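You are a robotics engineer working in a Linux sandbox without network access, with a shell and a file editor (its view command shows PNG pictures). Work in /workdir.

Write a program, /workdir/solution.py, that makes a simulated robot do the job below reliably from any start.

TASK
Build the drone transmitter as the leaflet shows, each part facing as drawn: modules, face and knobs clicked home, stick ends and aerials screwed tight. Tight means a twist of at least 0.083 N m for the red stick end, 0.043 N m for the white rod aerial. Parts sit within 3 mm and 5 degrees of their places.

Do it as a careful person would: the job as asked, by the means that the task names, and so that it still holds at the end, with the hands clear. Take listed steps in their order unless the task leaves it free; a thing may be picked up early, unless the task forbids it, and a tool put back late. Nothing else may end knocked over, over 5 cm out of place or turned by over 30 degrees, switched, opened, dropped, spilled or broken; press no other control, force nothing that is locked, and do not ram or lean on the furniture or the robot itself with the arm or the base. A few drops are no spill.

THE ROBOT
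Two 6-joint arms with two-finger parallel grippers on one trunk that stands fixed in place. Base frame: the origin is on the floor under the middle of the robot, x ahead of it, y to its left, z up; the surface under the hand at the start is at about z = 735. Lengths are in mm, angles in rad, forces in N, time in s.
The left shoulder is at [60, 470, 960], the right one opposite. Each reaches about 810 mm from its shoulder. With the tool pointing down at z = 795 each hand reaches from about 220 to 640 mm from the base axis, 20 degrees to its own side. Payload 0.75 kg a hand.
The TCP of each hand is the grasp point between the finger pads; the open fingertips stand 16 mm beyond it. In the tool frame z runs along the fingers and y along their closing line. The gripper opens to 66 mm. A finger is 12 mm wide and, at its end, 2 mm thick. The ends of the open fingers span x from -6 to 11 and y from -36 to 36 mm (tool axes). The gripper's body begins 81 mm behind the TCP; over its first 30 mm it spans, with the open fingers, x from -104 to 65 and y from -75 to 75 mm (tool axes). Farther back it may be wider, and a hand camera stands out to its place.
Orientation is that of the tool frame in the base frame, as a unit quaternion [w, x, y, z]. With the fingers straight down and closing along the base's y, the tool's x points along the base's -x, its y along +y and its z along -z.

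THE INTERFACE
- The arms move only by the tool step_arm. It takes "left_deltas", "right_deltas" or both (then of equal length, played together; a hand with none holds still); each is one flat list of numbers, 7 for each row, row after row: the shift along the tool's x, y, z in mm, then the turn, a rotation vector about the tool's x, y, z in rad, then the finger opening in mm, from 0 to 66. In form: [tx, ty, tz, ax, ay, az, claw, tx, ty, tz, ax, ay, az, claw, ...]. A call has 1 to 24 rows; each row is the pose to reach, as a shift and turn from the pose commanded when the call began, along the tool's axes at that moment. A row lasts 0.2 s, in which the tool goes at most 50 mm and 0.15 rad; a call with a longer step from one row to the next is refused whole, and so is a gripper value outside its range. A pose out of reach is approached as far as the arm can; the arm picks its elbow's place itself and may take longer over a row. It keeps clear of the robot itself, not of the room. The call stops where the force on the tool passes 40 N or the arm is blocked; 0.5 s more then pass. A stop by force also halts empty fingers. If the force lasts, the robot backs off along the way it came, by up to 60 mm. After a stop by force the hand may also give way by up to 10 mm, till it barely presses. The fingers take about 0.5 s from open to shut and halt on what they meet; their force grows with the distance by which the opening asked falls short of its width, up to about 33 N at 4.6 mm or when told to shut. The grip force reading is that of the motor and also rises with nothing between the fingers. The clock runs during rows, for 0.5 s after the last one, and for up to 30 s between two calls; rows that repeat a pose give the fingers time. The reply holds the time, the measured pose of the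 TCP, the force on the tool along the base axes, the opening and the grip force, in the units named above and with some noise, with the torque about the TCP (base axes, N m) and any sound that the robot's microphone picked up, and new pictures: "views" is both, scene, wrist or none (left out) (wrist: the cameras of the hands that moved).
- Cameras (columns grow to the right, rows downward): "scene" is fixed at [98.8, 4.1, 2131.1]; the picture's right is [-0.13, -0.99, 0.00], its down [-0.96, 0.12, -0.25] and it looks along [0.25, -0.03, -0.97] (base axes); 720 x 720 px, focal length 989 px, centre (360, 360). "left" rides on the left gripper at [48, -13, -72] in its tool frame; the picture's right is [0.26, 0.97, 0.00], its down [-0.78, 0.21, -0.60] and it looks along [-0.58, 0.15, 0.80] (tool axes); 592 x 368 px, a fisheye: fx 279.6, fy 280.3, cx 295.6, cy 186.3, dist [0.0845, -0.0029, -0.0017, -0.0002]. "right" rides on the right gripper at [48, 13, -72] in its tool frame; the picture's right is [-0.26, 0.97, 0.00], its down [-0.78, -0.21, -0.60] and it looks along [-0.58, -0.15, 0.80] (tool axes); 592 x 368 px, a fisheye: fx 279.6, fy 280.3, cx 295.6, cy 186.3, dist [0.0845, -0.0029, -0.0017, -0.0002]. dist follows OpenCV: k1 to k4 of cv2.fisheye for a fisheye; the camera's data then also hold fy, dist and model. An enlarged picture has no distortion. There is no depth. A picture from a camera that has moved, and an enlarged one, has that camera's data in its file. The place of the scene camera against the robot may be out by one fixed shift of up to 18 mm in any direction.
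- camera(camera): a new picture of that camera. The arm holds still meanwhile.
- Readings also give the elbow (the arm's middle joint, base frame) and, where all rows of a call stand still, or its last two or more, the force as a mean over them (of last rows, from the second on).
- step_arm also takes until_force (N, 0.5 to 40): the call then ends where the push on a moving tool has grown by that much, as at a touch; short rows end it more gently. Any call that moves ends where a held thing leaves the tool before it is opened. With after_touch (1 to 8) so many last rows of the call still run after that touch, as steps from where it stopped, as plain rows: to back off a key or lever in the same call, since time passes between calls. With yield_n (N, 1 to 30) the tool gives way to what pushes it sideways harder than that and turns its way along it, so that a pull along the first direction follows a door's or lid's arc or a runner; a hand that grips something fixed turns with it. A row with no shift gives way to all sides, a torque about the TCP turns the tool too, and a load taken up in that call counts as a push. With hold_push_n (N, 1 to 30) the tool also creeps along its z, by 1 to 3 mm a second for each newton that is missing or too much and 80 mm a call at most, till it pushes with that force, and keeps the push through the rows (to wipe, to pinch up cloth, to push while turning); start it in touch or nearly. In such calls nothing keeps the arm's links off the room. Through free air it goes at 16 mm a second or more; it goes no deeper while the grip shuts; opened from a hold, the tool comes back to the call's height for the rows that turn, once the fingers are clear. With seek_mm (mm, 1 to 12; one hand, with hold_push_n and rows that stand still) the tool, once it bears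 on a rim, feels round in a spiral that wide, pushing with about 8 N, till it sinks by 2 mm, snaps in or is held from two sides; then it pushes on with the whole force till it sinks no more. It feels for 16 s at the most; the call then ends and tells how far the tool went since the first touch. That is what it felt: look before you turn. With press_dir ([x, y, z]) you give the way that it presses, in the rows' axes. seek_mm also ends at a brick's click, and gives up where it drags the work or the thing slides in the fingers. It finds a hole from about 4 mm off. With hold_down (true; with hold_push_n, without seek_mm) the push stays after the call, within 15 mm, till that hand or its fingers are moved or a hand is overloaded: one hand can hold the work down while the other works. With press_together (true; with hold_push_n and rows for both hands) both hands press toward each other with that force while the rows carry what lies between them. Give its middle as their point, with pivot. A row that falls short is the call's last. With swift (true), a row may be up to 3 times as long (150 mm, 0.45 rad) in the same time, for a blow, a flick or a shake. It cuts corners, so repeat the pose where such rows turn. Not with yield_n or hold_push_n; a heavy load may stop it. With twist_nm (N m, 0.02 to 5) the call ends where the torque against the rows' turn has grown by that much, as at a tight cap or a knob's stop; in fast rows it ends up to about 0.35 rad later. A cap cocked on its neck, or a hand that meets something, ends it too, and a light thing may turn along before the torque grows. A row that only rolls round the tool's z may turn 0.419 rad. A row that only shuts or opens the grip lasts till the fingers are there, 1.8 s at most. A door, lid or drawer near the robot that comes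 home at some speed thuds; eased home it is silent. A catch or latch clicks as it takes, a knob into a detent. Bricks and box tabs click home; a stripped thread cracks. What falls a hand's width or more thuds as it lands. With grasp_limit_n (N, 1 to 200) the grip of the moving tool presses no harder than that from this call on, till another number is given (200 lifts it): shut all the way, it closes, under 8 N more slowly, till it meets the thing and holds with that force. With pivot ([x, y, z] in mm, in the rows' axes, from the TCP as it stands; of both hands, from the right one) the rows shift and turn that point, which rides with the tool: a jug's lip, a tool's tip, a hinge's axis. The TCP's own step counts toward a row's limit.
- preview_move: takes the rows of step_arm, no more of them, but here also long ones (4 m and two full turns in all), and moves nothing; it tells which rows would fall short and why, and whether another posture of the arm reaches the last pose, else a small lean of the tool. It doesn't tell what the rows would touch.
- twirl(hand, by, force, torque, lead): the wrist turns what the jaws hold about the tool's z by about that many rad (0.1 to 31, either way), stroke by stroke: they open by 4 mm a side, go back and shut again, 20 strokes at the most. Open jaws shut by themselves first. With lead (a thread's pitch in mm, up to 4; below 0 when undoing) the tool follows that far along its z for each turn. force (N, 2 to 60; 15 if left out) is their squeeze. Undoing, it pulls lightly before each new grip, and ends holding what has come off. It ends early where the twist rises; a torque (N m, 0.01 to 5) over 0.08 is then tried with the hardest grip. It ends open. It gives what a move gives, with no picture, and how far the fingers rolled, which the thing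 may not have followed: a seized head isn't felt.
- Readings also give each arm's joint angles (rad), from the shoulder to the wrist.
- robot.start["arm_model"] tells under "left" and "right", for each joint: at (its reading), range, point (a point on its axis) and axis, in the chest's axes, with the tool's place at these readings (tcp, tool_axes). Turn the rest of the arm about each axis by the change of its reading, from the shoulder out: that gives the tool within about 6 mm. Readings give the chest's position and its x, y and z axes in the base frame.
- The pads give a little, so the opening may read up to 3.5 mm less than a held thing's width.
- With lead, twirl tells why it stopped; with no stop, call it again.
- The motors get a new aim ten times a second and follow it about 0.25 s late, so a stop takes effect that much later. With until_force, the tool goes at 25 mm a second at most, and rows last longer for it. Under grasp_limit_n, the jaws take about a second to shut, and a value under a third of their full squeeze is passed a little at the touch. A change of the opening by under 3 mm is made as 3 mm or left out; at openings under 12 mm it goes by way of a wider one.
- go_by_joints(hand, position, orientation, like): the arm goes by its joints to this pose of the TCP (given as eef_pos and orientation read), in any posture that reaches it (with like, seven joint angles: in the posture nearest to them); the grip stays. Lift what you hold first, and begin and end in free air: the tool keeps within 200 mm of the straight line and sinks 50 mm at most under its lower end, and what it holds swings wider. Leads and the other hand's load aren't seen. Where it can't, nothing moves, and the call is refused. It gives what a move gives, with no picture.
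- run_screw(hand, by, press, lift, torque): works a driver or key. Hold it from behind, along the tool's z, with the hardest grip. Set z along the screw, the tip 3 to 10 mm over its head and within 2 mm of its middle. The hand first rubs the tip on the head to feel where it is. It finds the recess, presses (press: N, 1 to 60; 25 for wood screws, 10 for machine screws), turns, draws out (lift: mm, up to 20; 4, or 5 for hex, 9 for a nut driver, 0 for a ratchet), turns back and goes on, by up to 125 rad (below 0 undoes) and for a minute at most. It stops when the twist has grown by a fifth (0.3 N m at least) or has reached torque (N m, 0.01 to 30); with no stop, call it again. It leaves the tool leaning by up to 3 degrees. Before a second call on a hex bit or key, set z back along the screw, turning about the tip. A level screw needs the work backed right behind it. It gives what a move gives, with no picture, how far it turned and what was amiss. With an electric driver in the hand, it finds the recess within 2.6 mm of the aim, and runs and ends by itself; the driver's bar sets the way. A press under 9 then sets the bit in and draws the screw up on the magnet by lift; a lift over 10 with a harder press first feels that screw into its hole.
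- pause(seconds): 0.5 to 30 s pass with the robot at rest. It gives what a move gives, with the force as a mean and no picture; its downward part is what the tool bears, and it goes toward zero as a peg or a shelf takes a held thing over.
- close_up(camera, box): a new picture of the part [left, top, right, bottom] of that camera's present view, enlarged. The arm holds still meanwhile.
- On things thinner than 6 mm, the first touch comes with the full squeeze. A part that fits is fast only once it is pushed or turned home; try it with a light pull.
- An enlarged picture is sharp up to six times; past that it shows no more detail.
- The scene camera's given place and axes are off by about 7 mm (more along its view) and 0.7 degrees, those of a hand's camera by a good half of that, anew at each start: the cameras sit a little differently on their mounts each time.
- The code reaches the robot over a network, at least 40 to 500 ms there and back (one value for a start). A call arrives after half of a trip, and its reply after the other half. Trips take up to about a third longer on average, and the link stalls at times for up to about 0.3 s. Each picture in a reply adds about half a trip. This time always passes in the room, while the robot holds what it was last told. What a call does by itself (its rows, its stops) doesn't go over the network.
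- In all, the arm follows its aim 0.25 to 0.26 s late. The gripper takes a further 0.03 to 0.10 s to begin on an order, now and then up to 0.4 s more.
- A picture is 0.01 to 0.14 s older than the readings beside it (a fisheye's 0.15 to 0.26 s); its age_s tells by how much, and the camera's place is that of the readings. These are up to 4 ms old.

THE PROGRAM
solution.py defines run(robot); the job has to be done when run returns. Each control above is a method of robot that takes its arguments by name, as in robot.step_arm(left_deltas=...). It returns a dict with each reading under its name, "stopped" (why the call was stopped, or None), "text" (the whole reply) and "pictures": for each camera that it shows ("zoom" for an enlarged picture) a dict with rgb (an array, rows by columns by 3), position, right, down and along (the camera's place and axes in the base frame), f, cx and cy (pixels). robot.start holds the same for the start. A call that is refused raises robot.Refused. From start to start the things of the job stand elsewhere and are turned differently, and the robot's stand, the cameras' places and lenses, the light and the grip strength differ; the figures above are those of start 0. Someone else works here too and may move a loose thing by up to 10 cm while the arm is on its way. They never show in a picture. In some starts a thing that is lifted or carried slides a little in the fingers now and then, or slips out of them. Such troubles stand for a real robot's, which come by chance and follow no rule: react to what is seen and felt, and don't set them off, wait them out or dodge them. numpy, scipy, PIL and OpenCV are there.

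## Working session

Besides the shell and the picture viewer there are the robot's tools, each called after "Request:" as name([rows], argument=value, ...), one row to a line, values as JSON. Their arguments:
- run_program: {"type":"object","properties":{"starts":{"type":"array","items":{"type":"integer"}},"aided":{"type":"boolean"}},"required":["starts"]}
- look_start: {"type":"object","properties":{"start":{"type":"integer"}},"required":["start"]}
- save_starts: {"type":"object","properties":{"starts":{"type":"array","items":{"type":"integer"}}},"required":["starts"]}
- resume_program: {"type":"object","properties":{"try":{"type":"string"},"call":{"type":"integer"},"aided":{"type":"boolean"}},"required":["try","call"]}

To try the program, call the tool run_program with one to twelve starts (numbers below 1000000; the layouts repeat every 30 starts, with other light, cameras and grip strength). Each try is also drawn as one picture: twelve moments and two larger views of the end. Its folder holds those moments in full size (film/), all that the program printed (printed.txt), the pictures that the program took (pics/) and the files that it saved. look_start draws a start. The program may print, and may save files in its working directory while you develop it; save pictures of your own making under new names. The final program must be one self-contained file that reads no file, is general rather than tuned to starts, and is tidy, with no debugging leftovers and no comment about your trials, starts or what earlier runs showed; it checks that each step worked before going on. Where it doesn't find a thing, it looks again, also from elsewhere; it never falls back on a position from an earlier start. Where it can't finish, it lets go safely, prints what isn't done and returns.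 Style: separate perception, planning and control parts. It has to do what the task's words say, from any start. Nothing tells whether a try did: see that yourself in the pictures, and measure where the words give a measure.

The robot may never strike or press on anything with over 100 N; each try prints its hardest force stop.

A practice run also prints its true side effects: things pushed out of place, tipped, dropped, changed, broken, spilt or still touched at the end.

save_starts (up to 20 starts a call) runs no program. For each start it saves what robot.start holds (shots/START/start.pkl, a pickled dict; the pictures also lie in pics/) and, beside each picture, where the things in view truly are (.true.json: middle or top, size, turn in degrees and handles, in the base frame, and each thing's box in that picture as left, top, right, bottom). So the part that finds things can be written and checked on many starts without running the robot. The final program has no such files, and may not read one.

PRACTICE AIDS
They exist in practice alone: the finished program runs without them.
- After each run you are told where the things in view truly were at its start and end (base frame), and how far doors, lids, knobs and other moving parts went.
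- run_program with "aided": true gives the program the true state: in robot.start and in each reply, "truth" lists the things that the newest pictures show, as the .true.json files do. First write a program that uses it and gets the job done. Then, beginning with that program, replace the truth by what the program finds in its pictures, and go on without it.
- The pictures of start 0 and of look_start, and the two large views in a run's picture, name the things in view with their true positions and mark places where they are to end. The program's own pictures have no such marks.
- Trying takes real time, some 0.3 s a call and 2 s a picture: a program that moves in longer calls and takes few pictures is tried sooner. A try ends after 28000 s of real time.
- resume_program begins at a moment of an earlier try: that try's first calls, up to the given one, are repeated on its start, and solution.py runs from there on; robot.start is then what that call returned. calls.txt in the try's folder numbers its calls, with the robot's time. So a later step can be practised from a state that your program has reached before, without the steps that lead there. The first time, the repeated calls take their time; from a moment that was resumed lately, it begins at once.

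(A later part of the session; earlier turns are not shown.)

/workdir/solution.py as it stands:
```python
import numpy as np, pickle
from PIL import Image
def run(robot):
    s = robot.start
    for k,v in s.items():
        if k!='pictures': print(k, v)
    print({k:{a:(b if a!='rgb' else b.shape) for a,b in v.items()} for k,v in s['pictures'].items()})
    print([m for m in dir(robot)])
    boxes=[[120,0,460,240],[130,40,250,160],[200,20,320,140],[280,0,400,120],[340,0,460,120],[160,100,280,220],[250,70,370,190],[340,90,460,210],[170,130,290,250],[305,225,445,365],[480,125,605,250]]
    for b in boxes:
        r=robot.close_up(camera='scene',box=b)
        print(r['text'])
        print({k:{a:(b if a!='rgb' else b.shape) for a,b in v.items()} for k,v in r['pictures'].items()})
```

View /tmp/m.png

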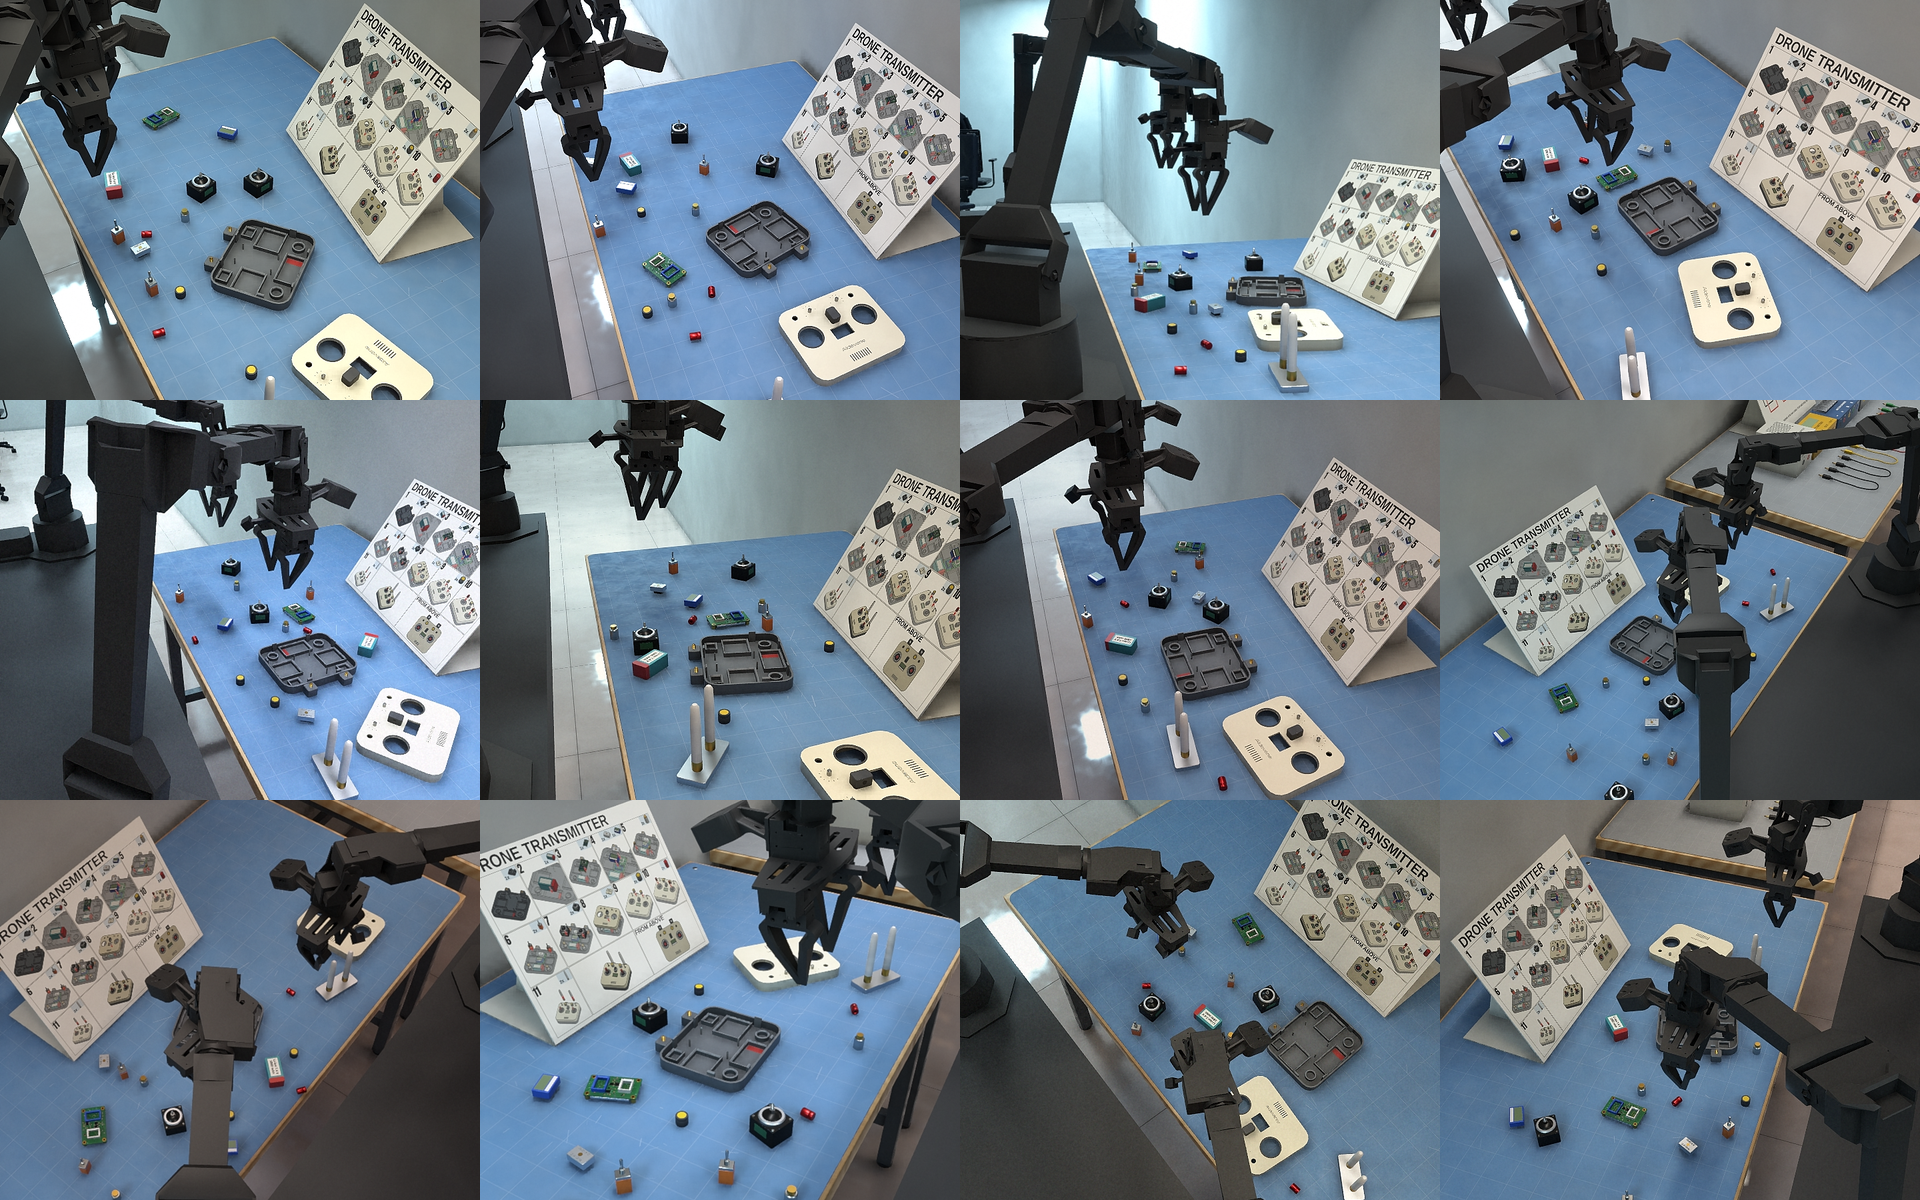

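```bash
cd /workdir; which gcc cc g++ clang tcc; python3 -c "
import numpy, scipy, cv2, PIL; print(numpy.__version__, scipy.__version__, cv2.__version__, PIL.__version__)
import importlib
for m in ['matplotlib','numba','torch','sklearn','skimage','mujoco']:
    print(m, importlib.util.find_spec(m) is not None)
"; lscpu | grep -E "Model name|Flags" | cut -c1-300
cat > /tmp/a.py <<'EOF'
import pickle, json, glob, numpy as np
np.set_printoptions(precision=1,suppress=True,linewidth=200)
allp={}
for s in range(20):
    d=pickle.load(open(f'shots/{s}/start.pkl','rb'))
    am=d['arm_model']
    T={}
    for f in glob.glob(f'shots/{s}/pics/*.true.json'):
        for t in json.load(open(f))['things']:
            T[(t['name'],tuple(t['centre']))]=t
    b=[t for t in T.values() if 'base' in t['name']][0]
    fa=[t for t in T.values() if 'face' in t['name']]
    pl=d['pictures']['left'];pr=d['pictures']['right']
    print(s,d['chest position'],am['left']['point'][1],am['right']['point'][1],'n',len(T),'base',b['centre'],b['yaw'],'face',[f['centre'][:2] for f in fa],'cam',d['pictures']['scene']['position'],d['pictures']['scene']['f'],pl['rgb'].shape,pl['f'],pr['f'])
    for t in T.values(): allp.setdefault(t['name'],[]).append(t['centre']+[t['tilt']]+t['size'])
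for k,v in allp.items():
    v=np.array(v); 
    dl=np.hypot(v[:,0]-60,v[:,1]-470);dr=np.hypot(v[:,0]-60,v[:,1]+470)
    print(k,len(v),v.min(0),v.max(0),'maxreach',np.minimum(dl,dr).max().round())
EOF
python3 /tmp/a.py
```

```text
2.3.5 1.16.1 4.12.0 12.3.0
matplotlib False
numba False
torch False
sklearn False
skimage False
mujoco True
0 [-0.2, -0.0, 960.0] [60.0, 470.0, 0.0] [60.0, -470.0, 0.0] n 16 base [562.0, -70.0, 749.0] -30.0 face [[690.0, -339.0]] cam [  98.8    4.1 2131.1] 989.1 (368, 592, 3) 279.6 279.6
1 [0.1, 0.0, 959.9] [60.0, 470.0, 0.0] [60.0, -470.0, 0.0] n 16 base [513.0, -116.0, 749.0] 38.0 face [[532.0, -380.0]] cam [ 142.9 -715.8 1486.5] 883.1 (368, 592, 3) 279.6 279.6
2 [0.1, -0.0, 959.9] [60.0, 470.0, 0.0] [60.0, -470.0, 0.0] n 16 base [568.0, 11.0, 749.0] -164.0 face [[604.0, -230.0]] cam [ 248.1 -611.3 1460.6] 770.3 (368, 592, 3) 279.6 279.6
3 [0.1, -0.1, 959.9] [60.0, 470.0, 0.0] [60.0, -470.0, 0.0] n 16 base [544.0, 152.0, 749.0] 70.0 face [[505.0, -94.0]] cam [  101.4 -1107.5  1104.4] 989.1 (368, 592, 3) 279.6 279.6
4 [-0.1, 0.0, 960.0] [60.0, 470.0, 0.0] [60.0, -470.0, 0.0] n 16 base [521.0, -138.0, 749.0] -88.0 face [[492.0, -362.0]] cam [ 156.3 -774.2 1449.9] 802.3 (368, 592, 3) 279.6 279.6
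5 [0.0, 0.1, 960.0] [60.0, 470.0, 0.0] [60.0, -470.0, 0.0] n 16 base [475.0, -131.0, 749.0] -178.0 face [[542.0, -358.0]] cam [  81.9 -759.4 1329.5] 685.2 (368, 592, 3) 279.6 279.6
6 [-0.0, -0.1, 959.9] [60.0, 470.0, 0.0] [60.0, -470.0, 0.0] n 16 base [472.0, -120.0, 749.0] 80.0 face [[551.0, -457.0]] cam [ 224.1 -954.  1225.9] 908.7 (368, 592, 3) 279.6 279.6
7 [0.0, 0.0, 960.1] [60.0, 470.0, 0.0] [60.0, -470.0, 0.0] n 16 base [481.0, -85.0, 749.0] -92.0 face [[522.0, -315.0]] cam [ 219.  -761.1 1386.4] 759.7 (368, 592, 3) 279.6 279.6
8 [-0.1, 0.2, 960.1] [60.0, 470.0, 0.0] [60.0, -470.0, 0.0] n 16 base [510.0, -37.0, 749.0] 176.0 face [[543.0, -290.0]] cam [-110.1  832.8 1795.5] 903.9 (368, 592, 3) 279.6 279.6
9 [0.0, 0.0, 960.1] [60.0, 470.0, 0.0] [60.0, -470.0, 0.0] n 16 base [493.0, -79.0, 749.0] 23.0 face [[444.0, -474.0]] cam [ -14.7  497.5 1899.9] 989.1 (368, 592, 3) 279.6 279.6
10 [-0.1, 0.1, 960.1] [60.0, 470.0, 0.0] [60.0, -470.0, 0.0] n 16 base [520.0, -24.0, 749.0] -89.0 face [[535.0, -318.0]] cam [ 118.8  708.7 1355. ] 980.6 (368, 592, 3) 279.6 279.6
11 [0.0, 0.1, 959.9] [60.0, 470.0, 0.0] [60.0, -470.0, 0.0] n 16 base [581.0, -23.0, 749.0] 3.0 face [[377.0, -95.0]] cam [  56.1 -312.  2019.2] 989.1 (368, 592, 3) 279.6 279.6
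12 [0.1, -0.0, 959.9] [60.0, 470.0, 0.0] [60.0, -470.0, 0.0] n 16 base [443.0, -107.0, 749.0] 16.0 face [[539.0, -364.0]] cam [ 179.2  860.4 1726.4] 989.1 (368, 592, 3) 279.6 279.6
13 [-0.0, 0.0, 959.8] [60.0, 470.0, 0.0] [60.0, -470.0, 0.0] n 16 base [467.0, -116.0, 749.0] -94.0 face [[534.0, -374.0]] cam [-202.1 -684.4 1868.8] 989.1 (368, 592, 3) 279.6 279.6
14 [-0.1, -0.0, 960.1] [60.0, 470.0, 0.0] [60.0, -470.0, 0.0] n 16 base [479.0, -85.0, 749.0] -108.0 face [[590.0, -450.0]] cam [ 144.7 -800.8 1455.3] 827.7 (368, 592, 3) 279.6 279.6
15 [-0.1, -0.0, 960.0] [60.0, 470.0, 0.0] [60.0, -470.0, 0.0] n 16 base [463.0, 49.0, 749.0] -86.0 face [[481.0, -163.0]] cam [-328.3 -491.2 1818.4] 989.1 (368, 592, 3) 279.6 279.6
16 [-0.1, -0.0, 960.0] [60.0, 470.0, 0.0] [60.0, -470.0, 0.0] n 16 base [360.0, -46.0, 749.0] 13.0 face [[563.0, -213.0]] cam [  39.5  686.7 1938.2] 989.1 (368, 592, 3) 279.6 279.6
17 [0.0, 0.0, 960.0] [60.0, 470.0, 0.0] [60.0, -470.0, 0.0] n 16 base [554.0, -71.0, 749.0] 67.0 face [[562.0, -373.0]] cam [   34.3 -1222.4  1385.3] 989.1 (368, 592, 3) 279.6 279.6
18 [0.1, 0.1, 960.0] [60.0, 470.0, 0.0] [60.0, -470.0, 0.0] n 16 base [587.0, -17.0, 749.0] 77.0 face [[579.0, -279.0]] cam [ -35.4 -455.4 1572.2] 768.8 (368, 592, 3) 279.6 279.6
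19 [0.1, -0.1, 960.0] [60.0, 470.0, 0.0] [60.0, -470.0, 0.0] n 16 base [478.0, -85.0, 749.0] -87.0 face [[593.0, -310.0]] cam [   24.1 -1048.1  1543.8] 918.6 (368, 592, 3) 279.6 279.6
grey transmitter base 20 [ 360. -138.  749.    0.  170.  161.   28.] [587. 152. 749.   0. 170. 161.  28.] maxreach 695.0
green transmitter board 20 [ 274. -139.  743.    0.   46.   76.   16.] [655. 453. 743.   0.  46.  76.  16.] maxreach 640.0
teal transmitter battery 20 [ 294. -123.  747.    0.   58.   30.   24.] [690. 375. 747.   0.  58.  30.  24.] maxreach 690.0
control stick unit 40 [ 296. -111.  762.    0.   44.   40.   54.] [673. 412. 762.   0.  44.  40.  54.] maxreach 734.0
orange toggle switch unit 40 [280. -86. 761.   0.  18.  14.  52.] [672. 538. 761.   0.  18.  14.  52.] maxreach 692.0
silver vibration motor 40 [ 278. -370.  748.    0.   16.   16.   26.] [620. 428. 748.   0.  16.  16.  26.] maxreach 704.0
blue display module 20 [305. -74. 744.   0.  38.  26.  19.] [692. 542. 744.   0.  38.  26.  19.] maxreach 703.0
silver radio module 20 [ 304. -260.  744.    0.   30.   20.   18.] [637. 375. 744.   0.  30.  20.  18.] maxreach 658.0
cream transmitter face 20 [ 377. -474.  751.    0.  170.  140.   33.] [690. -94. 751.   0. 170. 140.  33.] maxreach 643.0
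red stick end 40 [ 246. -533.  741.   90.   13.   13.   18.] [618. 296. 741.  90.  13.  13.  18.] maxreach 700.0
yellow-topped knob 20 [ 244. -412.  742.    0.   18.   18.   15.] [642. 144. 742.   0.  18.  18.  15.] maxreach 686.0
white rod aerial 20 [ 284. -496.  793.    0.   14.   14.   96.] [ 465. -239.  793.    0.   14.   14.   96.] maxreach 453.0which: no gcc in (/usr/local/sbin:/usr/local/bin:/usr/sbin:/usr/bin:/sbin:/bin)
which: no cc in (/usr/local/sbin:/usr/local/bin:/usr/sbin:/usr/bin:/sbin:/bin)
which: no g++ in (/usr/local/sbin:/usr/local/bin:/usr/sbin:/usr/bin:/sbin:/bin)
which: no clang in (/usr/local/sbin:/usr/local/bin:/usr/sbin:/usr/bin:/sbin:/bin)
which: no tcc in (/usr/local/sbin:/usr/local/bin:/usr/sbin:/usr/bin:/sbin:/bin)
bash: lscpu: command not found
```

```bash
mkdir -p /workdir/dev && cd /workdir && cat > dev/mini.py <<'EOF'
import numpy as np, pickle, time, os
from scipy.spatial.transform import Rotation as Rot
np.set_printoptions(precision=2,suppress=True,linewidth=200)
def q2R(q): return Rot.from_quat([q[1],q[2],q[3],q[0]]).as_matrix()
def rv(v): return Rot.from_rotvec(v).as_matrix()
def logR(R): return Rot.from_matrix(R).as_rotvec()
DOWN=np.diag([-1.,1,-1])
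def down(yaw,tilt=0.): return rv([0,0,yaw])@DOWN@rv([0,-tilt,0])
class Mini:
    def __init__(s,robot):
        s.r=robot; s.last=robot.start; s.log=[]; s.gap={'left':66,'right':66}
    def pose(s,h): return np.array(s.last[h+'_eef_pos']),q2R(s.last[h+'_orientation'])
    def rows(s,h,rows,**kw):
        t=time.time()
        r=s.r.step_arm(**{h+'_deltas':[float(x) for row in rows for x in row]},**kw)
        s.last=r; s.log.append(dict(kind='step',hand=h,rows=rows,kw=kw,reply=r,dt=time.time()-t)); return r
    def goto(s,h,p,R,n=1,step=40,**kw):
        for i in range(n):
            p0,R0=s.pose(h)
            d=R0.T@(np.array(p)-p0); w=logR(R0.T@R)
            k=int(max(1,np.ceil(np.linalg.norm(d)/step),np.ceil(np.linalg.norm(w)/0.14)))
            s.rows(h,[[*(d*j/k),*(w*j/k),s.gap[h]] for j in range(1,k+1)],**kw)
            p0,R0=s.pose(h)
            print(' goto',h,np.array(p),'err',p0-p,np.degrees(logR(R0@R.T)),'F',s.last[h+'_contact_force'],s.last['stopped'],'t',s.last['time_s'],'dt %.2f'%s.log[-1]['dt'])
    def pic(s,cam,box=None,tag=''):
        t=time.time()
        r=s.r.camera(camera=cam) if box is None else s.r.close_up(camera=cam,box=[int(b) for b in box])
        p=list(r['pictures'].values())[0]
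        s.log.append(dict(kind='pic',cam=cam,box=box,pic=p,state={k:v for k,v in s.last.items() if k!='pictures'},tag=tag,dt=time.time()-t))
        print(' pic',cam,box,p['rgb'].shape,p['f'],p['cx'],p['cy'],p['along'],'dt %.2f'%(time.time()-t))
        return r
    def save(s): pickle.dump(s.log,open('log.pkl','wb'))
EOF
cat dev/mini.py > solution.py; cat >> solution.py <<'EOF'
def run(robot):
    print(os.getcwd(), os.path.exists('/workdir/dev/mini.py'), os.cpu_count(), time.time())
    m=Mini(robot)
    m.goto('left',[400,250,900],down(0),n=3)
    r=m.pic('left'); print(r.keys()); print(r['text'])
    m.pic('left',[0,0,592,368]); m.pic('left',[112,0,480,368]); m.pic('left',[200,90,390,280]); m.pic('left',[0,0,100,100]); m.pic('left',[246,136,346,186])
    m.goto('right',[480,-150,850],down(0.6),n=4)
    m.pic('right'); m.pic('right',[112,0,480,368])
    for ax in range(3):
      for d in (0.5,0.5,0.5,0.5,1,1,1,-0.5,-0.5,-0.5,-1,-1,-2,-2,2,2):
        p0,R0=m.pose('right')
        row=[0,0,0,0,0,0,66]; row[ax]=d
        m.rows('right',[row])
        p1,R1=m.pose('right')
        print(ax,d,R0.T@(p1-p0),np.degrees(logR(R0.T@R1)),m.last['right_contact_force'],m.last['right_joint angles'],'%.2f'%m.log[-1]['dt'])
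    print(m.last['text'])
    for g in (40,20,10,0):
        m.gap['right']=g; m.rows('right',[[0,0,0,0,0,0,g]]); print(m.last['right_finger_gap'],m.last['right_grasp_force'])
        m.pic('right',[112,0,480,368])
    m.save(); print(time.time())
EOF
```

```text
(no output)
```

Request:
run_program(starts=[0])

```text
start 0: the program ran to its end; ended at 54 s after 71 calls; force stops 0; side effects: none; picture: runs/003_start0/film.png
truly, at the start (base frame, mm): grey transmitter base middle [562.0, -70.0, 749.0], turned -30.0 degrees; green transmitter board middle [471.0, 98.0, 743.0], turned -75.0 degrees; teal transmitter battery middle [395.0, -94.0, 747.0], turned 27.0 degrees; control stick unit middle [667.0, 308.0, 762.0], turned 34.0 degrees; orange toggle switch unit middle [545.0, 272.0, 761.0], turned -176.0 degrees; silver vibration motor middle [381.0, 133.0, 748.0], turned -171.0 degrees; control stick unit middle [631.0, 155.0, 762.0], turned -92.0 degrees; orange toggle switch unit middle [395.0, 46.0, 761.0], turned -90.0 degrees; silver vibration motor middle [325.0, -137.0, 748.0], turned -176.0 degrees; blue display module middle [386.0, 292.0, 744.0], turned 163.0 degrees; silver radio module middle [637.0, 239.0, 744.0], turned -5.0 degrees; cream transmitter face middle [690.0, -339.0, 751.0], turned 161.0 degrees; red stick end middle [371.0, -212.0, 741.0], turned 86.0 degrees; yellow-topped knob middle [488.0, -314.0, 742.0], turned -69.0 degrees; white rod aerial middle [366.0, -319.0, 793.0], turned -120.0 degrees; red stick end middle [388.0, -38.0, 741.0], turned -87.0 degrees
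truly, at the end (base frame, mm): grey transmitter base middle [562.0, -70.0, 749.0], turned -30.0 degrees; green transmitter board middle [471.0, 98.0, 743.0], turned -75.0 degrees; teal transmitter battery middle [395.0, -94.0, 747.0], turned 27.0 degrees; control stick unit middle [667.0, 308.0, 762.0], turned 34.0 degrees; orange toggle switch unit middle [545.0, 272.0, 761.0], turned -176.0 degrees; silver vibration motor middle [381.0, 133.0, 748.0], turned -171.0 degrees; control stick unit middle [631.0, 155.0, 762.0], turned -92.0 degrees; orange toggle switch unit middle [395.0, 46.0, 761.0], turned -90.0 degrees; silver vibration motor middle [325.0, -137.0, 748.0], turned -176.0 degrees; blue display module middle [386.0, 292.0, 744.0], turned 163.0 degrees; silver radio module middle [637.0, 239.0, 744.0], turned -5.0 degrees; cream transmitter face middle [690.0, -339.0, 751.0], turned 161.0 degrees; red stick end middle [371.0, -212.0, 741.0], turned 86.0 degrees; yellow-topped knob middle [488.0, -314.0, 742.0], turned -69.0 degrees; white rod aerial middle [366.0, -319.0, 793.0], turned -120.0 degrees; red stick end middle [388.0, -38.0, 741.0], turned -87.0 degrees
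 0.1 ] [ 0.03 -0.11 -0.03] [1.0, 1.3, 1.0] [0.653, 0.73, 0.0, 1.176, -0.002, 1.243, 0.047] 0.20
2 1 [-0.2   0.11  0.9 ] [-0.08 -0.14  0.  ] [5.4, 3.8, 1.8] [0.653, 0.73, 0.0, 1.178, -0.002, 1.237, 0.047] 0.21
2 1 [-0.14  0.03  0.2 ] [0. 0. 0.] [4.2, 4.1, 2.1] [0.653, 0.73, 0.0, 1.18, -0.002, 1.236, 0.047] 0.31
2 -0.5 [0.08 0.06 0.2 ] [0. 0. 0.] [0.0, -0.6, 0.3] [0.653, 0.73, 0.0, 1.18, -0.002, 1.236, 0.047] 0.21
2 -0.5 [0.08 0.06 0.  ] [0. 0. 0.] [-1.4, -0.9, -0.1] [0.654, 0.73, 0.0, 1.18, -0.002, 1.236, 0.047] 0.23
2 -0.5 [-0.   0.   0.1] [0. 0. 0.] [-1.4, 0.0, -0.4] [0.654, 0.73, 0.0, 1.18, -0.002, 1.236, 0.047] 0.23
2 -1 [0.22 0.03 0.  ] [0. 0. 0.] [-1.7, 0.6, -0.4] [0.654, 0.73, 0.0, 1.18, -0.002, 1.236, 0.047] 0.26
2 -1 [0.22 0.03 0.  ] [-0.03  0.11  0.03] [0.0, -1.1, -0.6] [0.654, 0.73, 0.0, 1.18, -0.002, 1.237, 0.047] 0.23
2 -2 [ 0.92 -0.1  -0.1 ] [ 0.04  0.25 -0.03] [-5.0, -3.3, -1.3] [0.654, 0.73, 0.0, 1.18, -0.002, 1.243, 0.049] 0.24
2 -2 [ 0.44  0.06 -0.1 ] [0.04 0.25 0.  ] [0.5, -1.0, -1.4] [0.654, 0.73, 0.0, 1.18, -0.002, 1.244, 0.049] 0.36
2 2 [-0.05  0.08 -0.2 ] [-0.08 -0.14 -0.  ] [-0.5, 0.7, -0.3] [0.654, 0.73, 0.0, 1.178, -0.002, 1.244, 0.049] 0.23
2 2 [-0.36 -0.01 -0.  ] [ 0.03 -0.11  0.03] [0.4, 1.5, 0.9] [0.654, 0.73, 0.0, 1.178, -0.002, 1.243, 0.049] 0.22
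time_s: 48.8
left_eef_pos: [401.1, 249.8, 907.5]
left_orientation: [0.006, 0.002, 1.0, -0.005]
left_contact_force: [2.1, -1.5, -0.8]
left_torque: [-0.02, -0.02, 0.04]
left_finger_gap: 66.1
left_grasp_force: 0.1
left_joint angles: [0.572, 0.25, 0.0, 1.765, 0.003, 1.11, 0.567]
left_elbow: [171.0, 399.0, 1236.0]
right_eef_pos: [477.2, -150.5, 844.6]
right_orientation: [-0.004, -0.298, 0.955, -0.002]
right_contact_force: [0.4, 1.5, 0.9]
right_torque: [-0.13, 0.13, -0.02]
right_finger_gap: 66.1
right_grasp_force: 0.1
right_joint angles: [0.654, 0.73, 0.0, 1.178, -0.002, 1.243, 0.049]
right_elbow: [253.9, -321.0, 1143.9]
right joints allow a turn about the tool's z of: [2.967, -2.967]
chest position: [-0.2, -0.0, 960.0]
chest axes: [[1.0, 0.0, 0.0], [0.0, 1.0, 0.0], [0.0, 0.0, 1.0]]
39.9 0.1
 pic right [112, 0, 480, 368] (592, 592, 3) 347.9 294.9 300.6 [ 0.56  0.2  -0.81] dt 0.65
20.1 0.1
 pic right [112, 0, 480, 368] (592, 592, 3) 347.9 294.9 300.6 [ 0.56  0.2  -0.81] dt 0.63
9.9 0.0
 pic right [112, 0, 480, 368] (592, 592, 3) 347.9 294.9 300.6 [ 0.56  0.2  -0.81] dt 0.72
0.0 25.8
 pic right [112, 0, 480, 368] (592, 592, 3) 347.9 294.9 300.6 [ 0.56  0.2  -0.81] dt 0.61
1798325443.5108163
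```

```bash
cd /workdir; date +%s; ls runs/002_start0 runs/002_start0/pics; cat runs/002_start0/printed.txt
```

```text
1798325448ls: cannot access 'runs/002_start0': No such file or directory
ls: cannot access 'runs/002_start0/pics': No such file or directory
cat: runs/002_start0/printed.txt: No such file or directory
```

```bash
cd /workdir; ls runs/003_start0; cat runs/003_start0/printed.txt | grep -v -E "^(left|right|chest)_?" | cut -c1-170 | head -72; python3 -c "
from PIL import Image
import glob
fs=sorted(glob.glob('runs/003_start0/pics/0[01][0-9]_*.png'))[3:]
print(fs)
W=Image.new('RGB',(3*592,2*592))
for i,k in enumerate([0,1,2,4,7,11]):
    W.paste(Image.open(fs[k]),((i%3)*592,(i//3)*592))
W.save('/tmp/m.png')
"
```

```text
calls.txt
film
film.png
log.pkl
pics
printed.txt
solution.py
/workdir/runs/003_start0 True 2 1798325421.9906533
 goto left [400 250 900] err [-1.9 -1.2 -7.7] [0.34 1.15 0.11] F [7.9, -5.6, -1.7] None t 1.8 dt 0.53
 goto left [400 250 900] err [-0.2  0.8 -2.4] [-0.11  0.23  0.23] F [4.1, -3.7, -3.0] None t 2.6 dt 0.23
 goto left [400 250 900] err [-0.3  0.9 -0.3] [-0.23  0.11  0.  ] F [2.2, -0.4, -4.7] None t 3.4 dt 0.22
 pic left None (368, 592, 3) 279.6 295.6 186.3 [ 0.58  0.15 -0.8 ] dt 0.66
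dict_keys(['stopped', 'text', 'taken', 'pictures'])
taken
 pic left [0, 0, 592, 368] (592, 592, 3) 138.0 295.8 295.8 [ 0.58  0.15 -0.8 ] dt 0.56
 pic left [112, 0, 480, 368] (592, 592, 3) 347.9 294.9 300.6 [ 0.58  0.15 -0.8 ] dt 0.54
 pic left [200, 90, 390, 280] (592, 592, 3) 820.5 297.8 300.0 [ 0.58  0.15 -0.8 ] dt 0.50
 pic left [0, 0, 100, 100] (592, 592, 3) 332.1 712.0 712.0 [ 0.58  0.15 -0.8 ] dt 0.50
 pic left [246, 136, 346, 186] (592, 592, 3) 1629.9 293.3 445.1 [ 0.58  0.15 -0.8 ] dt 0.48
 goto right [ 480 -150  850] err [ 0.  -3.1  1.7] [-0.11 -0.03 -0.44] F [-9.4, -6.5, -0.7] None t 6.3 dt 0.53
 goto right [ 480 -150  850] err [ 0.4  1.5 -0.9] [ 0.22  0.07 -0.08] F [-9.7, -7.4, -0.9] None t 7.1 dt 0.34
 goto right [ 480 -150  850] err [ 0.5  1.4 -0.4] [-0.11 -0.03  0.17] F [-1.2, -1.7, 1.1] None t 7.9 dt 0.24
 goto right [ 480 -150  850] err [ 0.5  1.3 -1.1] [-0.11 -0.03  0.17] F [4.5, 3.0, 1.8] None t 8.8 dt 0.22
 pic right None (368, 592, 3) 279.6 295.6 186.3 [ 0.56  0.2  -0.8 ] dt 0.60
 pic right [112, 0, 480, 368] (592, 592, 3) 347.9 294.9 300.6 [ 0.56  0.2  -0.8 ] dt 0.54
0 0.5 [ 1.06 -0.12  1.1 ] [-0.03  0.11 -0.11] [2.8, 1.9, 2.1] [0.653, 0.731, 0.0, 1.164, -0.002, 1.25, 0.047] 0.24
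0 0.5 [ 1.55 -0.14  2.3 ] [ 0.04  0.25 -0.03] [6.6, 3.4, 0.5] [0.653, 0.731, 0.0, 1.173, -0.002, 1.246, 0.047] 0.22
0 0.5 [ 0.14 -0.03  0.1 ] [-0.03  0.11  0.14] [3.3, 2.8, 0.5] [0.653, 0.731, 0.0, 1.173, -0.002, 1.246, 0.047] 0.22
0 0.5 [ 0.49 -0.02  0.7 ] [-0.03  0.11 -0.  ] [7.0, 4.8, 1.0] [0.653, 0.731, 0.0, 1.176, -0.002, 1.244, 0.047] 0.33
0 1 [1.42 0.02 1.62] [0.08 0.14 0.  ] [7.2, 5.9, 0.9] [0.653, 0.731, 0.0, 1.182, -0.002, 1.241, 0.047] 0.20
0 1 [ 1.37 -0.25  1.92] [-0.03  0.11 -0.  ] [7.2, 5.5, -0.5] [0.653, 0.731, 0.0, 1.189, -0.002, 1.237, 0.047] 0.20
0 1 [0.79 0.07 1.11] [-0.03  0.11 -0.  ] [7.8, 6.4, -0.8] [0.653, 0.73, 0.0, 1.194, -0.002, 1.236, 0.047] 0.21
0 -0.5 [ 0.14 -0.03  0.1 ] [0.08 0.14 0.  ] [3.0, 3.0, -1.1] [0.653, 0.73, 0.0, 1.196, -0.002, 1.236, 0.047] 0.22
0 -0.5 [ 0.  -0.  -0.1] [0. 0. 0.] [2.9, 2.2, -1.4] [0.653, 0.73, 0.0, 1.196, -0.002, 1.236, 0.047] 0.20
0 -0.5 [ 0.  -0.  -0.1] [0. 0. 0.] [2.7, 1.9, -1.2] [0.653, 0.73, 0.0, 1.196, -0.002, 1.236, 0.047] 0.22
0 -1 [ 0.  -0.  -0.1] [0. 0. 0.] [-5.2, -4.0, -2.4] [0.653, 0.73, 0.0, 1.194, -0.002, 1.237, 0.047] 0.32
0 -1 [-2.    0.16 -2.74] [-0.01 -0.36  0.  ] [-6.4, -4.5, -0.9] [0.653, 0.73, 0.0, 1.185, -0.002, 1.241, 0.047] 0.23
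0 -2 [-1.93 -0.15 -2.63] [-0.04 -0.25 -0.  ] [-7.5, -5.2, -1.2] [0.653, 0.73, 0.0, 1.175, -0.002, 1.246, 0.047] 0.20
0 -2 [-2.85  0.31 -4.13] [-0.01 -0.36  0.  ] [-9.3, -6.7, -0.9] [0.653, 0.731, 0.0, 1.159, -0.002, 1.255, 0.047] 0.20
0 2 [-0.22 -0.03 -0.1 ] [ 0.03 -0.11  0.  ] [1.5, 2.2, 1.0] [0.653, 0.731, 0.0, 1.159, -0.002, 1.253, 0.047] 0.21
0 2 [ 2.19 -0.18  2.6 ] [ 0.04  0.25 -0.  ] [6.5, 4.2, 1.0] [0.653, 0.73, 0.0, 1.169, -0.002, 1.248, 0.047] 0.21
1 0.5 [0.22 0.03 0.2 ] [0. 0. 0.] [5.0, 3.7, 1.3] [0.653, 0.73, 0.0, 1.169, -0.002, 1.248, 0.047] 0.21
1 0.5 [0.22 0.03 0.2 ] [-0.03  0.11 -0.  ] [4.4, 3.6, 1.1] [0.653, 0.73, 0.0, 1.171, -0.002, 1.248, 0.047] 0.31
1 0.5 [-0.12  0.53  0.2 ] [ 0.    0.   -0.14] [3.9, 2.2, 0.4] [0.654, 0.73, 0.0, 1.171, -0.002, 1.248, 0.049] 0.21
1 0.5 [0.08 0.06 0.1 ] [0. 0. 0.] [3.7, 1.5, -0.1] [0.654, 0.73, 0.0, 1.171, -0.002, 1.248, 0.049] 0.20
1 1 [0.04 0.64 0.1 ] [0. 0. 0.] [3.7, 2.9, 0.2] [0.654, 0.73, 0.0, 1.171, -0.002, 1.248, 0.049] 0.21
1 1 [0.18 0.97 0.1 ] [0. 0. 0.] [5.1, 2.1, 1.5] [0.656, 0.73, 0.0, 1.173, -0.002, 1.248, 0.051] 0.21
1 1 [ 0.06  1.14 -0.2 ] [0. 0. 0.] [1.7, -0.3, 0.0] [0.66, 0.73, 0.0, 1.173, -0.002, 1.248, 0.054] 0.21
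1 -0.5 [ 0.03  0.14 -0.  ] [0. 0. 0.] [3.8, 2.2, 0.3] [0.66, 0.73, 0.0, 1.173, -0.002, 1.246, 0.054] 0.20
1 -0.5 [ 0.14 -0.03  0.1 ] [0. 0. 0.] [4.3, 2.0, 1.4] [0.66, 0.73, 0.0, 1.173, -0.002, 1.246, 0.054] 0.34
1 -0.5 [-0.   0.   0.1] [0. 0. 0.] [1.5, 0.5, -0.6] [0.66, 0.73, 0.0, 1.173, -0.002, 1.246, 0.054] 0.20
1 -1 [-0.03 -0.14  0.  ] [0. 0. 0.] [0.5, 0.4, 0.4] [0.66, 0.73, 0.0, 1.173, -0.002, 1.246, 0.054] 0.21
1 -1 [-0.05 -0.28  0.  ] [-0.   -0.    0.03] [0.9, 0.8, 0.6] [0.658, 0.73, 0.0, 1.173, -0.002, 1.246, 0.054] 0.21
1 -2 [-0.1 -2.5  0.3] [0. 0. 0.] [4.4, 3.4, 0.6] [0.654, 0.73, 0.0, 1.175, -0.002, 1.246, 0.049] 0.22
1 -2 [ 0.03 -2.16  0.4 ] [0. 0. 0.] [2.5, 2.7, 0.1] [0.649, 0.73, 0.0, 1.175, -0.002, 1.246, 0.045] 0.20
1 2 [ 0.14 -0.03  0.1 ] [0. 0. 0.] [3.3, 2.5, 0.0] [0.649, 0.73, 0.0, 1.175, -0.002, 1.246, 0.045] 0.22
1 2 [-0.02  1.44 -0.4 ] [0. 0. 0.] [0.1, -0.3, -1.0] [0.653, 0.73, 0.0, 1.175, -0.002, 1.246, 0.047] 0.31
2 0.5 [ 0.03  0.14 -0.  ] [0. 0. 0.] [1.5, 0.4, 0.4] [0.653, 0.73, 0.0, 1.175, -0.002, 1.246, 0.047] 0.21
2 0.5 [0.02 0.14 0.1 ] [0. 0. 0.] [1.3, 0.7, 1.2] [0.653, 0.73, 0.0, 1.175, -0.002, 1.246, 0.047] 0.20
2 0.5 [-0.2   0.11 -0.  ] [0. 0. 0.] [1.3, 1.8, 1.8] [0.653, 0.73, 0.0, 1.175, -0.002, 1.244, 0.047] 0.20
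2 0.5 [-0.   0.   0.1] [0. 0. 0.] [1.5, 1.3, 0.8] [0.653, 0.73, 0.0, 1.176, -0.002, 1.244, 0.047] 0.21
2 1 [-0.25  0.19  0.1 ] [ 0.03 -0.11 -0.03] [1.0, 1.3, 1.0] [0.653, 0.73, 0.0, 1.176, -0.002, 1.243, 0.047] 0.20
2 1 [-0.2   0.11  0.9 ] [-0.08 -0.14  0.  ] [5.4, 3.8, 1.8] [0.653, 0.73, 0.0, 1.178, -0.002, 1.237, 0.047] 0.21
2 1 [-0.14  0.03  0.2 ] [0. 0. 0.] [4.2, 4.1, 2.1] [0.653, 0.73, 0.0, 1.18, -0.002, 1.236, 0.047] 0.31
2 -0.5 [0.08 0.06 0.2 ] [0. 0. 0.] [0.0, -0.6, 0.3] [0.653, 0.73, 0.0, 1.18, -0.002, 1.236, 0.047] 0.21
2 -0.5 [0.08 0.06 0.  ] [0. 0. 0.] [-1.4, -0.9, -0.1] [0.654, 0.73, 0.0, 1.18, -0.002, 1.236, 0.047] 0.23
2 -0.5 [-0.   0.   0.1] [0. 0. 0.] [-1.4, 0.0, -0.4] [0.654, 0.73, 0.0, 1.18, -0.002, 1.236, 0.047] 0.23
2 -1 [0.22 0.03 0.  ] [0. 0. 0.] [-1.7, 0.6, -0.4] [0.654, 0.73, 0.0, 1.18, -0.002, 1.236, 0.047] 0.26
2 -1 [0.22 0.03 0.  ] [-0.03  0.11  0.03] [0.0, -1.1, -0.6] [0.654, 0.73, 0.0, 1.18, -0.002, 1.237, 0.047] 0.23
2 -2 [ 0.92 -0.1  -0.1 ] [ 0.04  0.25 -0.03] [-5.0, -3.3, -1.3] [0.654, 0.73, 0.0, 1.18, -0.002, 1.243, 0.049] 0.24
2 -2 [ 0.44  0.06 -0.1 ] [0.04 0.25 0.  ] [0.5, -1.0, -1.4] [0.654, 0.73, 0.0, 1.18, -0.002, 1.244, 0.049] 0.36
2 2 [-0.05  0.08 -0.2 ] [-0.08 -0.14 -0.  ] [-0.5, 0.7, -0.3] [0.654, 0.73, 0.0, 1.178, -0.002, 1.244, 0.049] 0.23
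2 2 [-0.36 -0.01 -0.  ] [ 0.03 -0.11  0.03] [0.4, 1.5, 0.9] [0.654, 0.73, 0.0, 1.178, -0.002, 1.243, 0.049] 0.22
time_s: 48.8
39.9 0.1
 pic right [112, 0, 480, 368] (592, 592, 3) 347.9 294.9 300.6 [ 0.56  0.2  -0.81] dt 0.65
20.1 0.1
 pic right [112, 0, 480, 368] (592, 592, 3) 347.9 294.9 300.6 [ 0.56  0.2  -0.81] dt 0.63
9.9 0.0
['runs/003_start0/pics/004_left.png', 'runs/003_start0/pics/005_zoom.png', 'runs/003_start0/pics/006_zoom.png', 'runs/003_start0/pics/007_zoom.png', 'runs/003_start0/pics/008_zoom.png', 'runs/003_start0/pics/009_zoom.png', 'runs/003_start0/pics/015_right.png', 'runs/003_start0/pics/016_zoom.png']Traceback (most recent call last):
  File "<string>", line 8, in <module>
    W.paste(Image.open(fs[k]),((i%3)*592,(i//3)*592))
                       ~~^^^
IndexError: list index out of range
```

View /tmp/m.png

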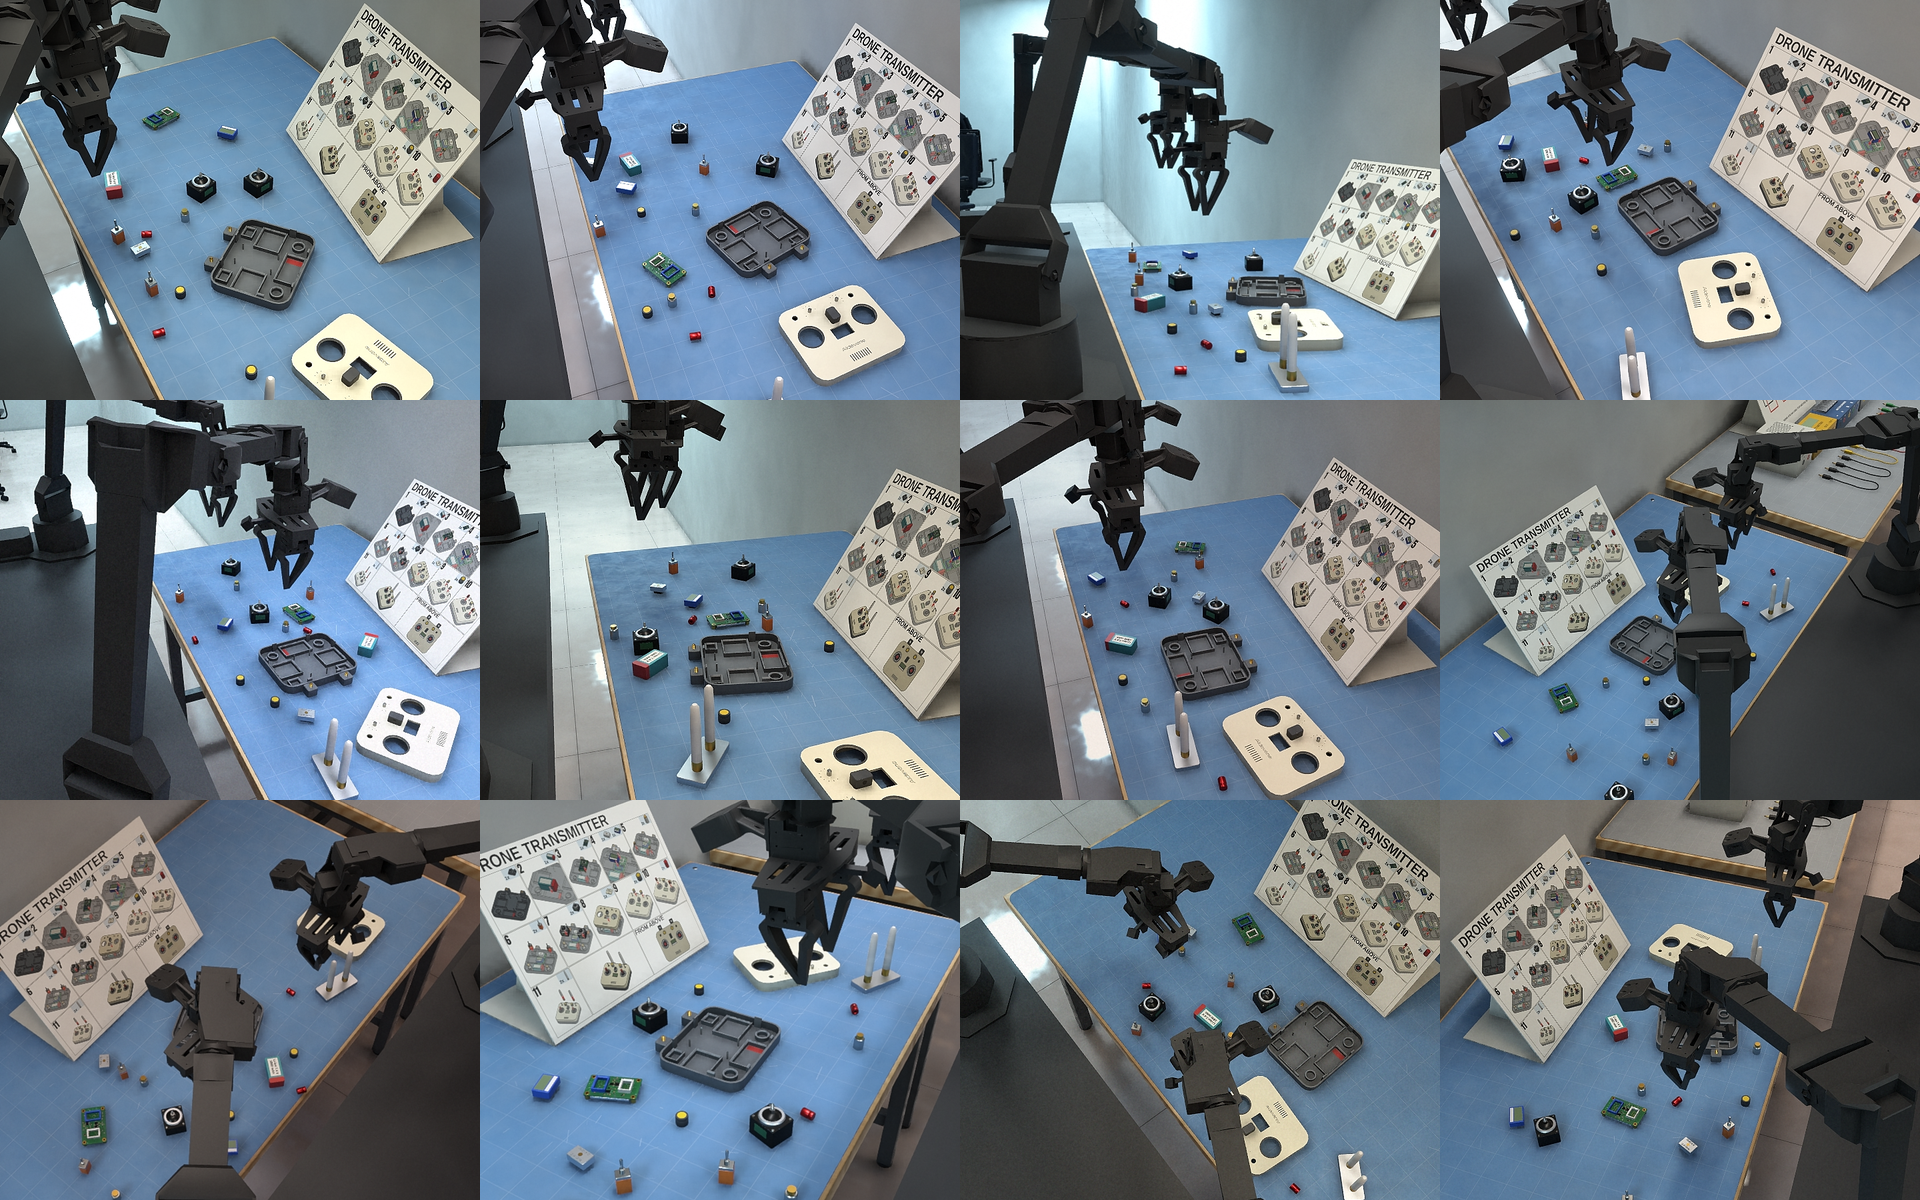

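```bash
cd /workdir; cat > dev/mont.py <<'EOF'
import sys, numpy as np, cv2
def mont(ims, cols=3, size=500, out='/tmp/m.png', labels=None):
    rows=(len(ims)+cols-1)//cols
    hs=max(int(round(im.shape[0]*size/im.shape[1])) for im in ims)
    W=np.zeros((rows*hs,cols*size,3),np.uint8)
    for i,im in enumerate(ims):
        h=int(round(im.shape[0]*size/im.shape[1]))
        t=cv2.resize(im,(size,h),interpolation=cv2.INTER_AREA if size<im.shape[1] else cv2.INTER_CUBIC)
        if labels: cv2.putText(t,str(labels[i]),(4,16),0,0.5,(255,255,0),1)
        W[(i//cols)*hs:(i//cols)*hs+h,(i%cols)*size:(i%cols+1)*size]=t
    cv2.imwrite(out,W[...,::-1])
if __name__=='__main__':
    cols,size=int(sys.argv[1]),int(sys.argv[2])
    fs=sys.argv[3:]
    mont([cv2.imread(f)[...,::-1] for f in fs],cols,size,labels=[f.split('/')[-1][:-4] for f in fs])
EOF
ls runs/003_start0/pics/*.png | tr '\n' ' '; P=runs/003_start0/pics; python3 dev/mont.py 3 500 $P/005_zoom.png $P/006_zoom.png $P/007_zoom.png $P/016_zoom.png $(ls $P/*.png | tail -3 | head -1) $(ls $P/*.png | tail -1)
```

```text
runs/003_start0/pics/000_left.png runs/003_start0/pics/000_right.png runs/003_start0/pics/000_scene.png runs/003_start0/pics/004_left.png runs/003_start0/pics/005_zoom.png runs/003_start0/pics/006_zoom.png runs/003_start0/pics/007_zoom.png runs/003_start0/pics/008_zoom.png runs/003_start0/pics/009_zoom.png runs/003_start0/pics/015_right.png runs/003_start0/pics/016_zoom.png runs/003_start0/pics/073_zoom.png runs/003_start0/pics/075_zoom.png runs/003_start0/pics/078_zoom.png runs/003_start0/pics/080_zoom.png 
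```

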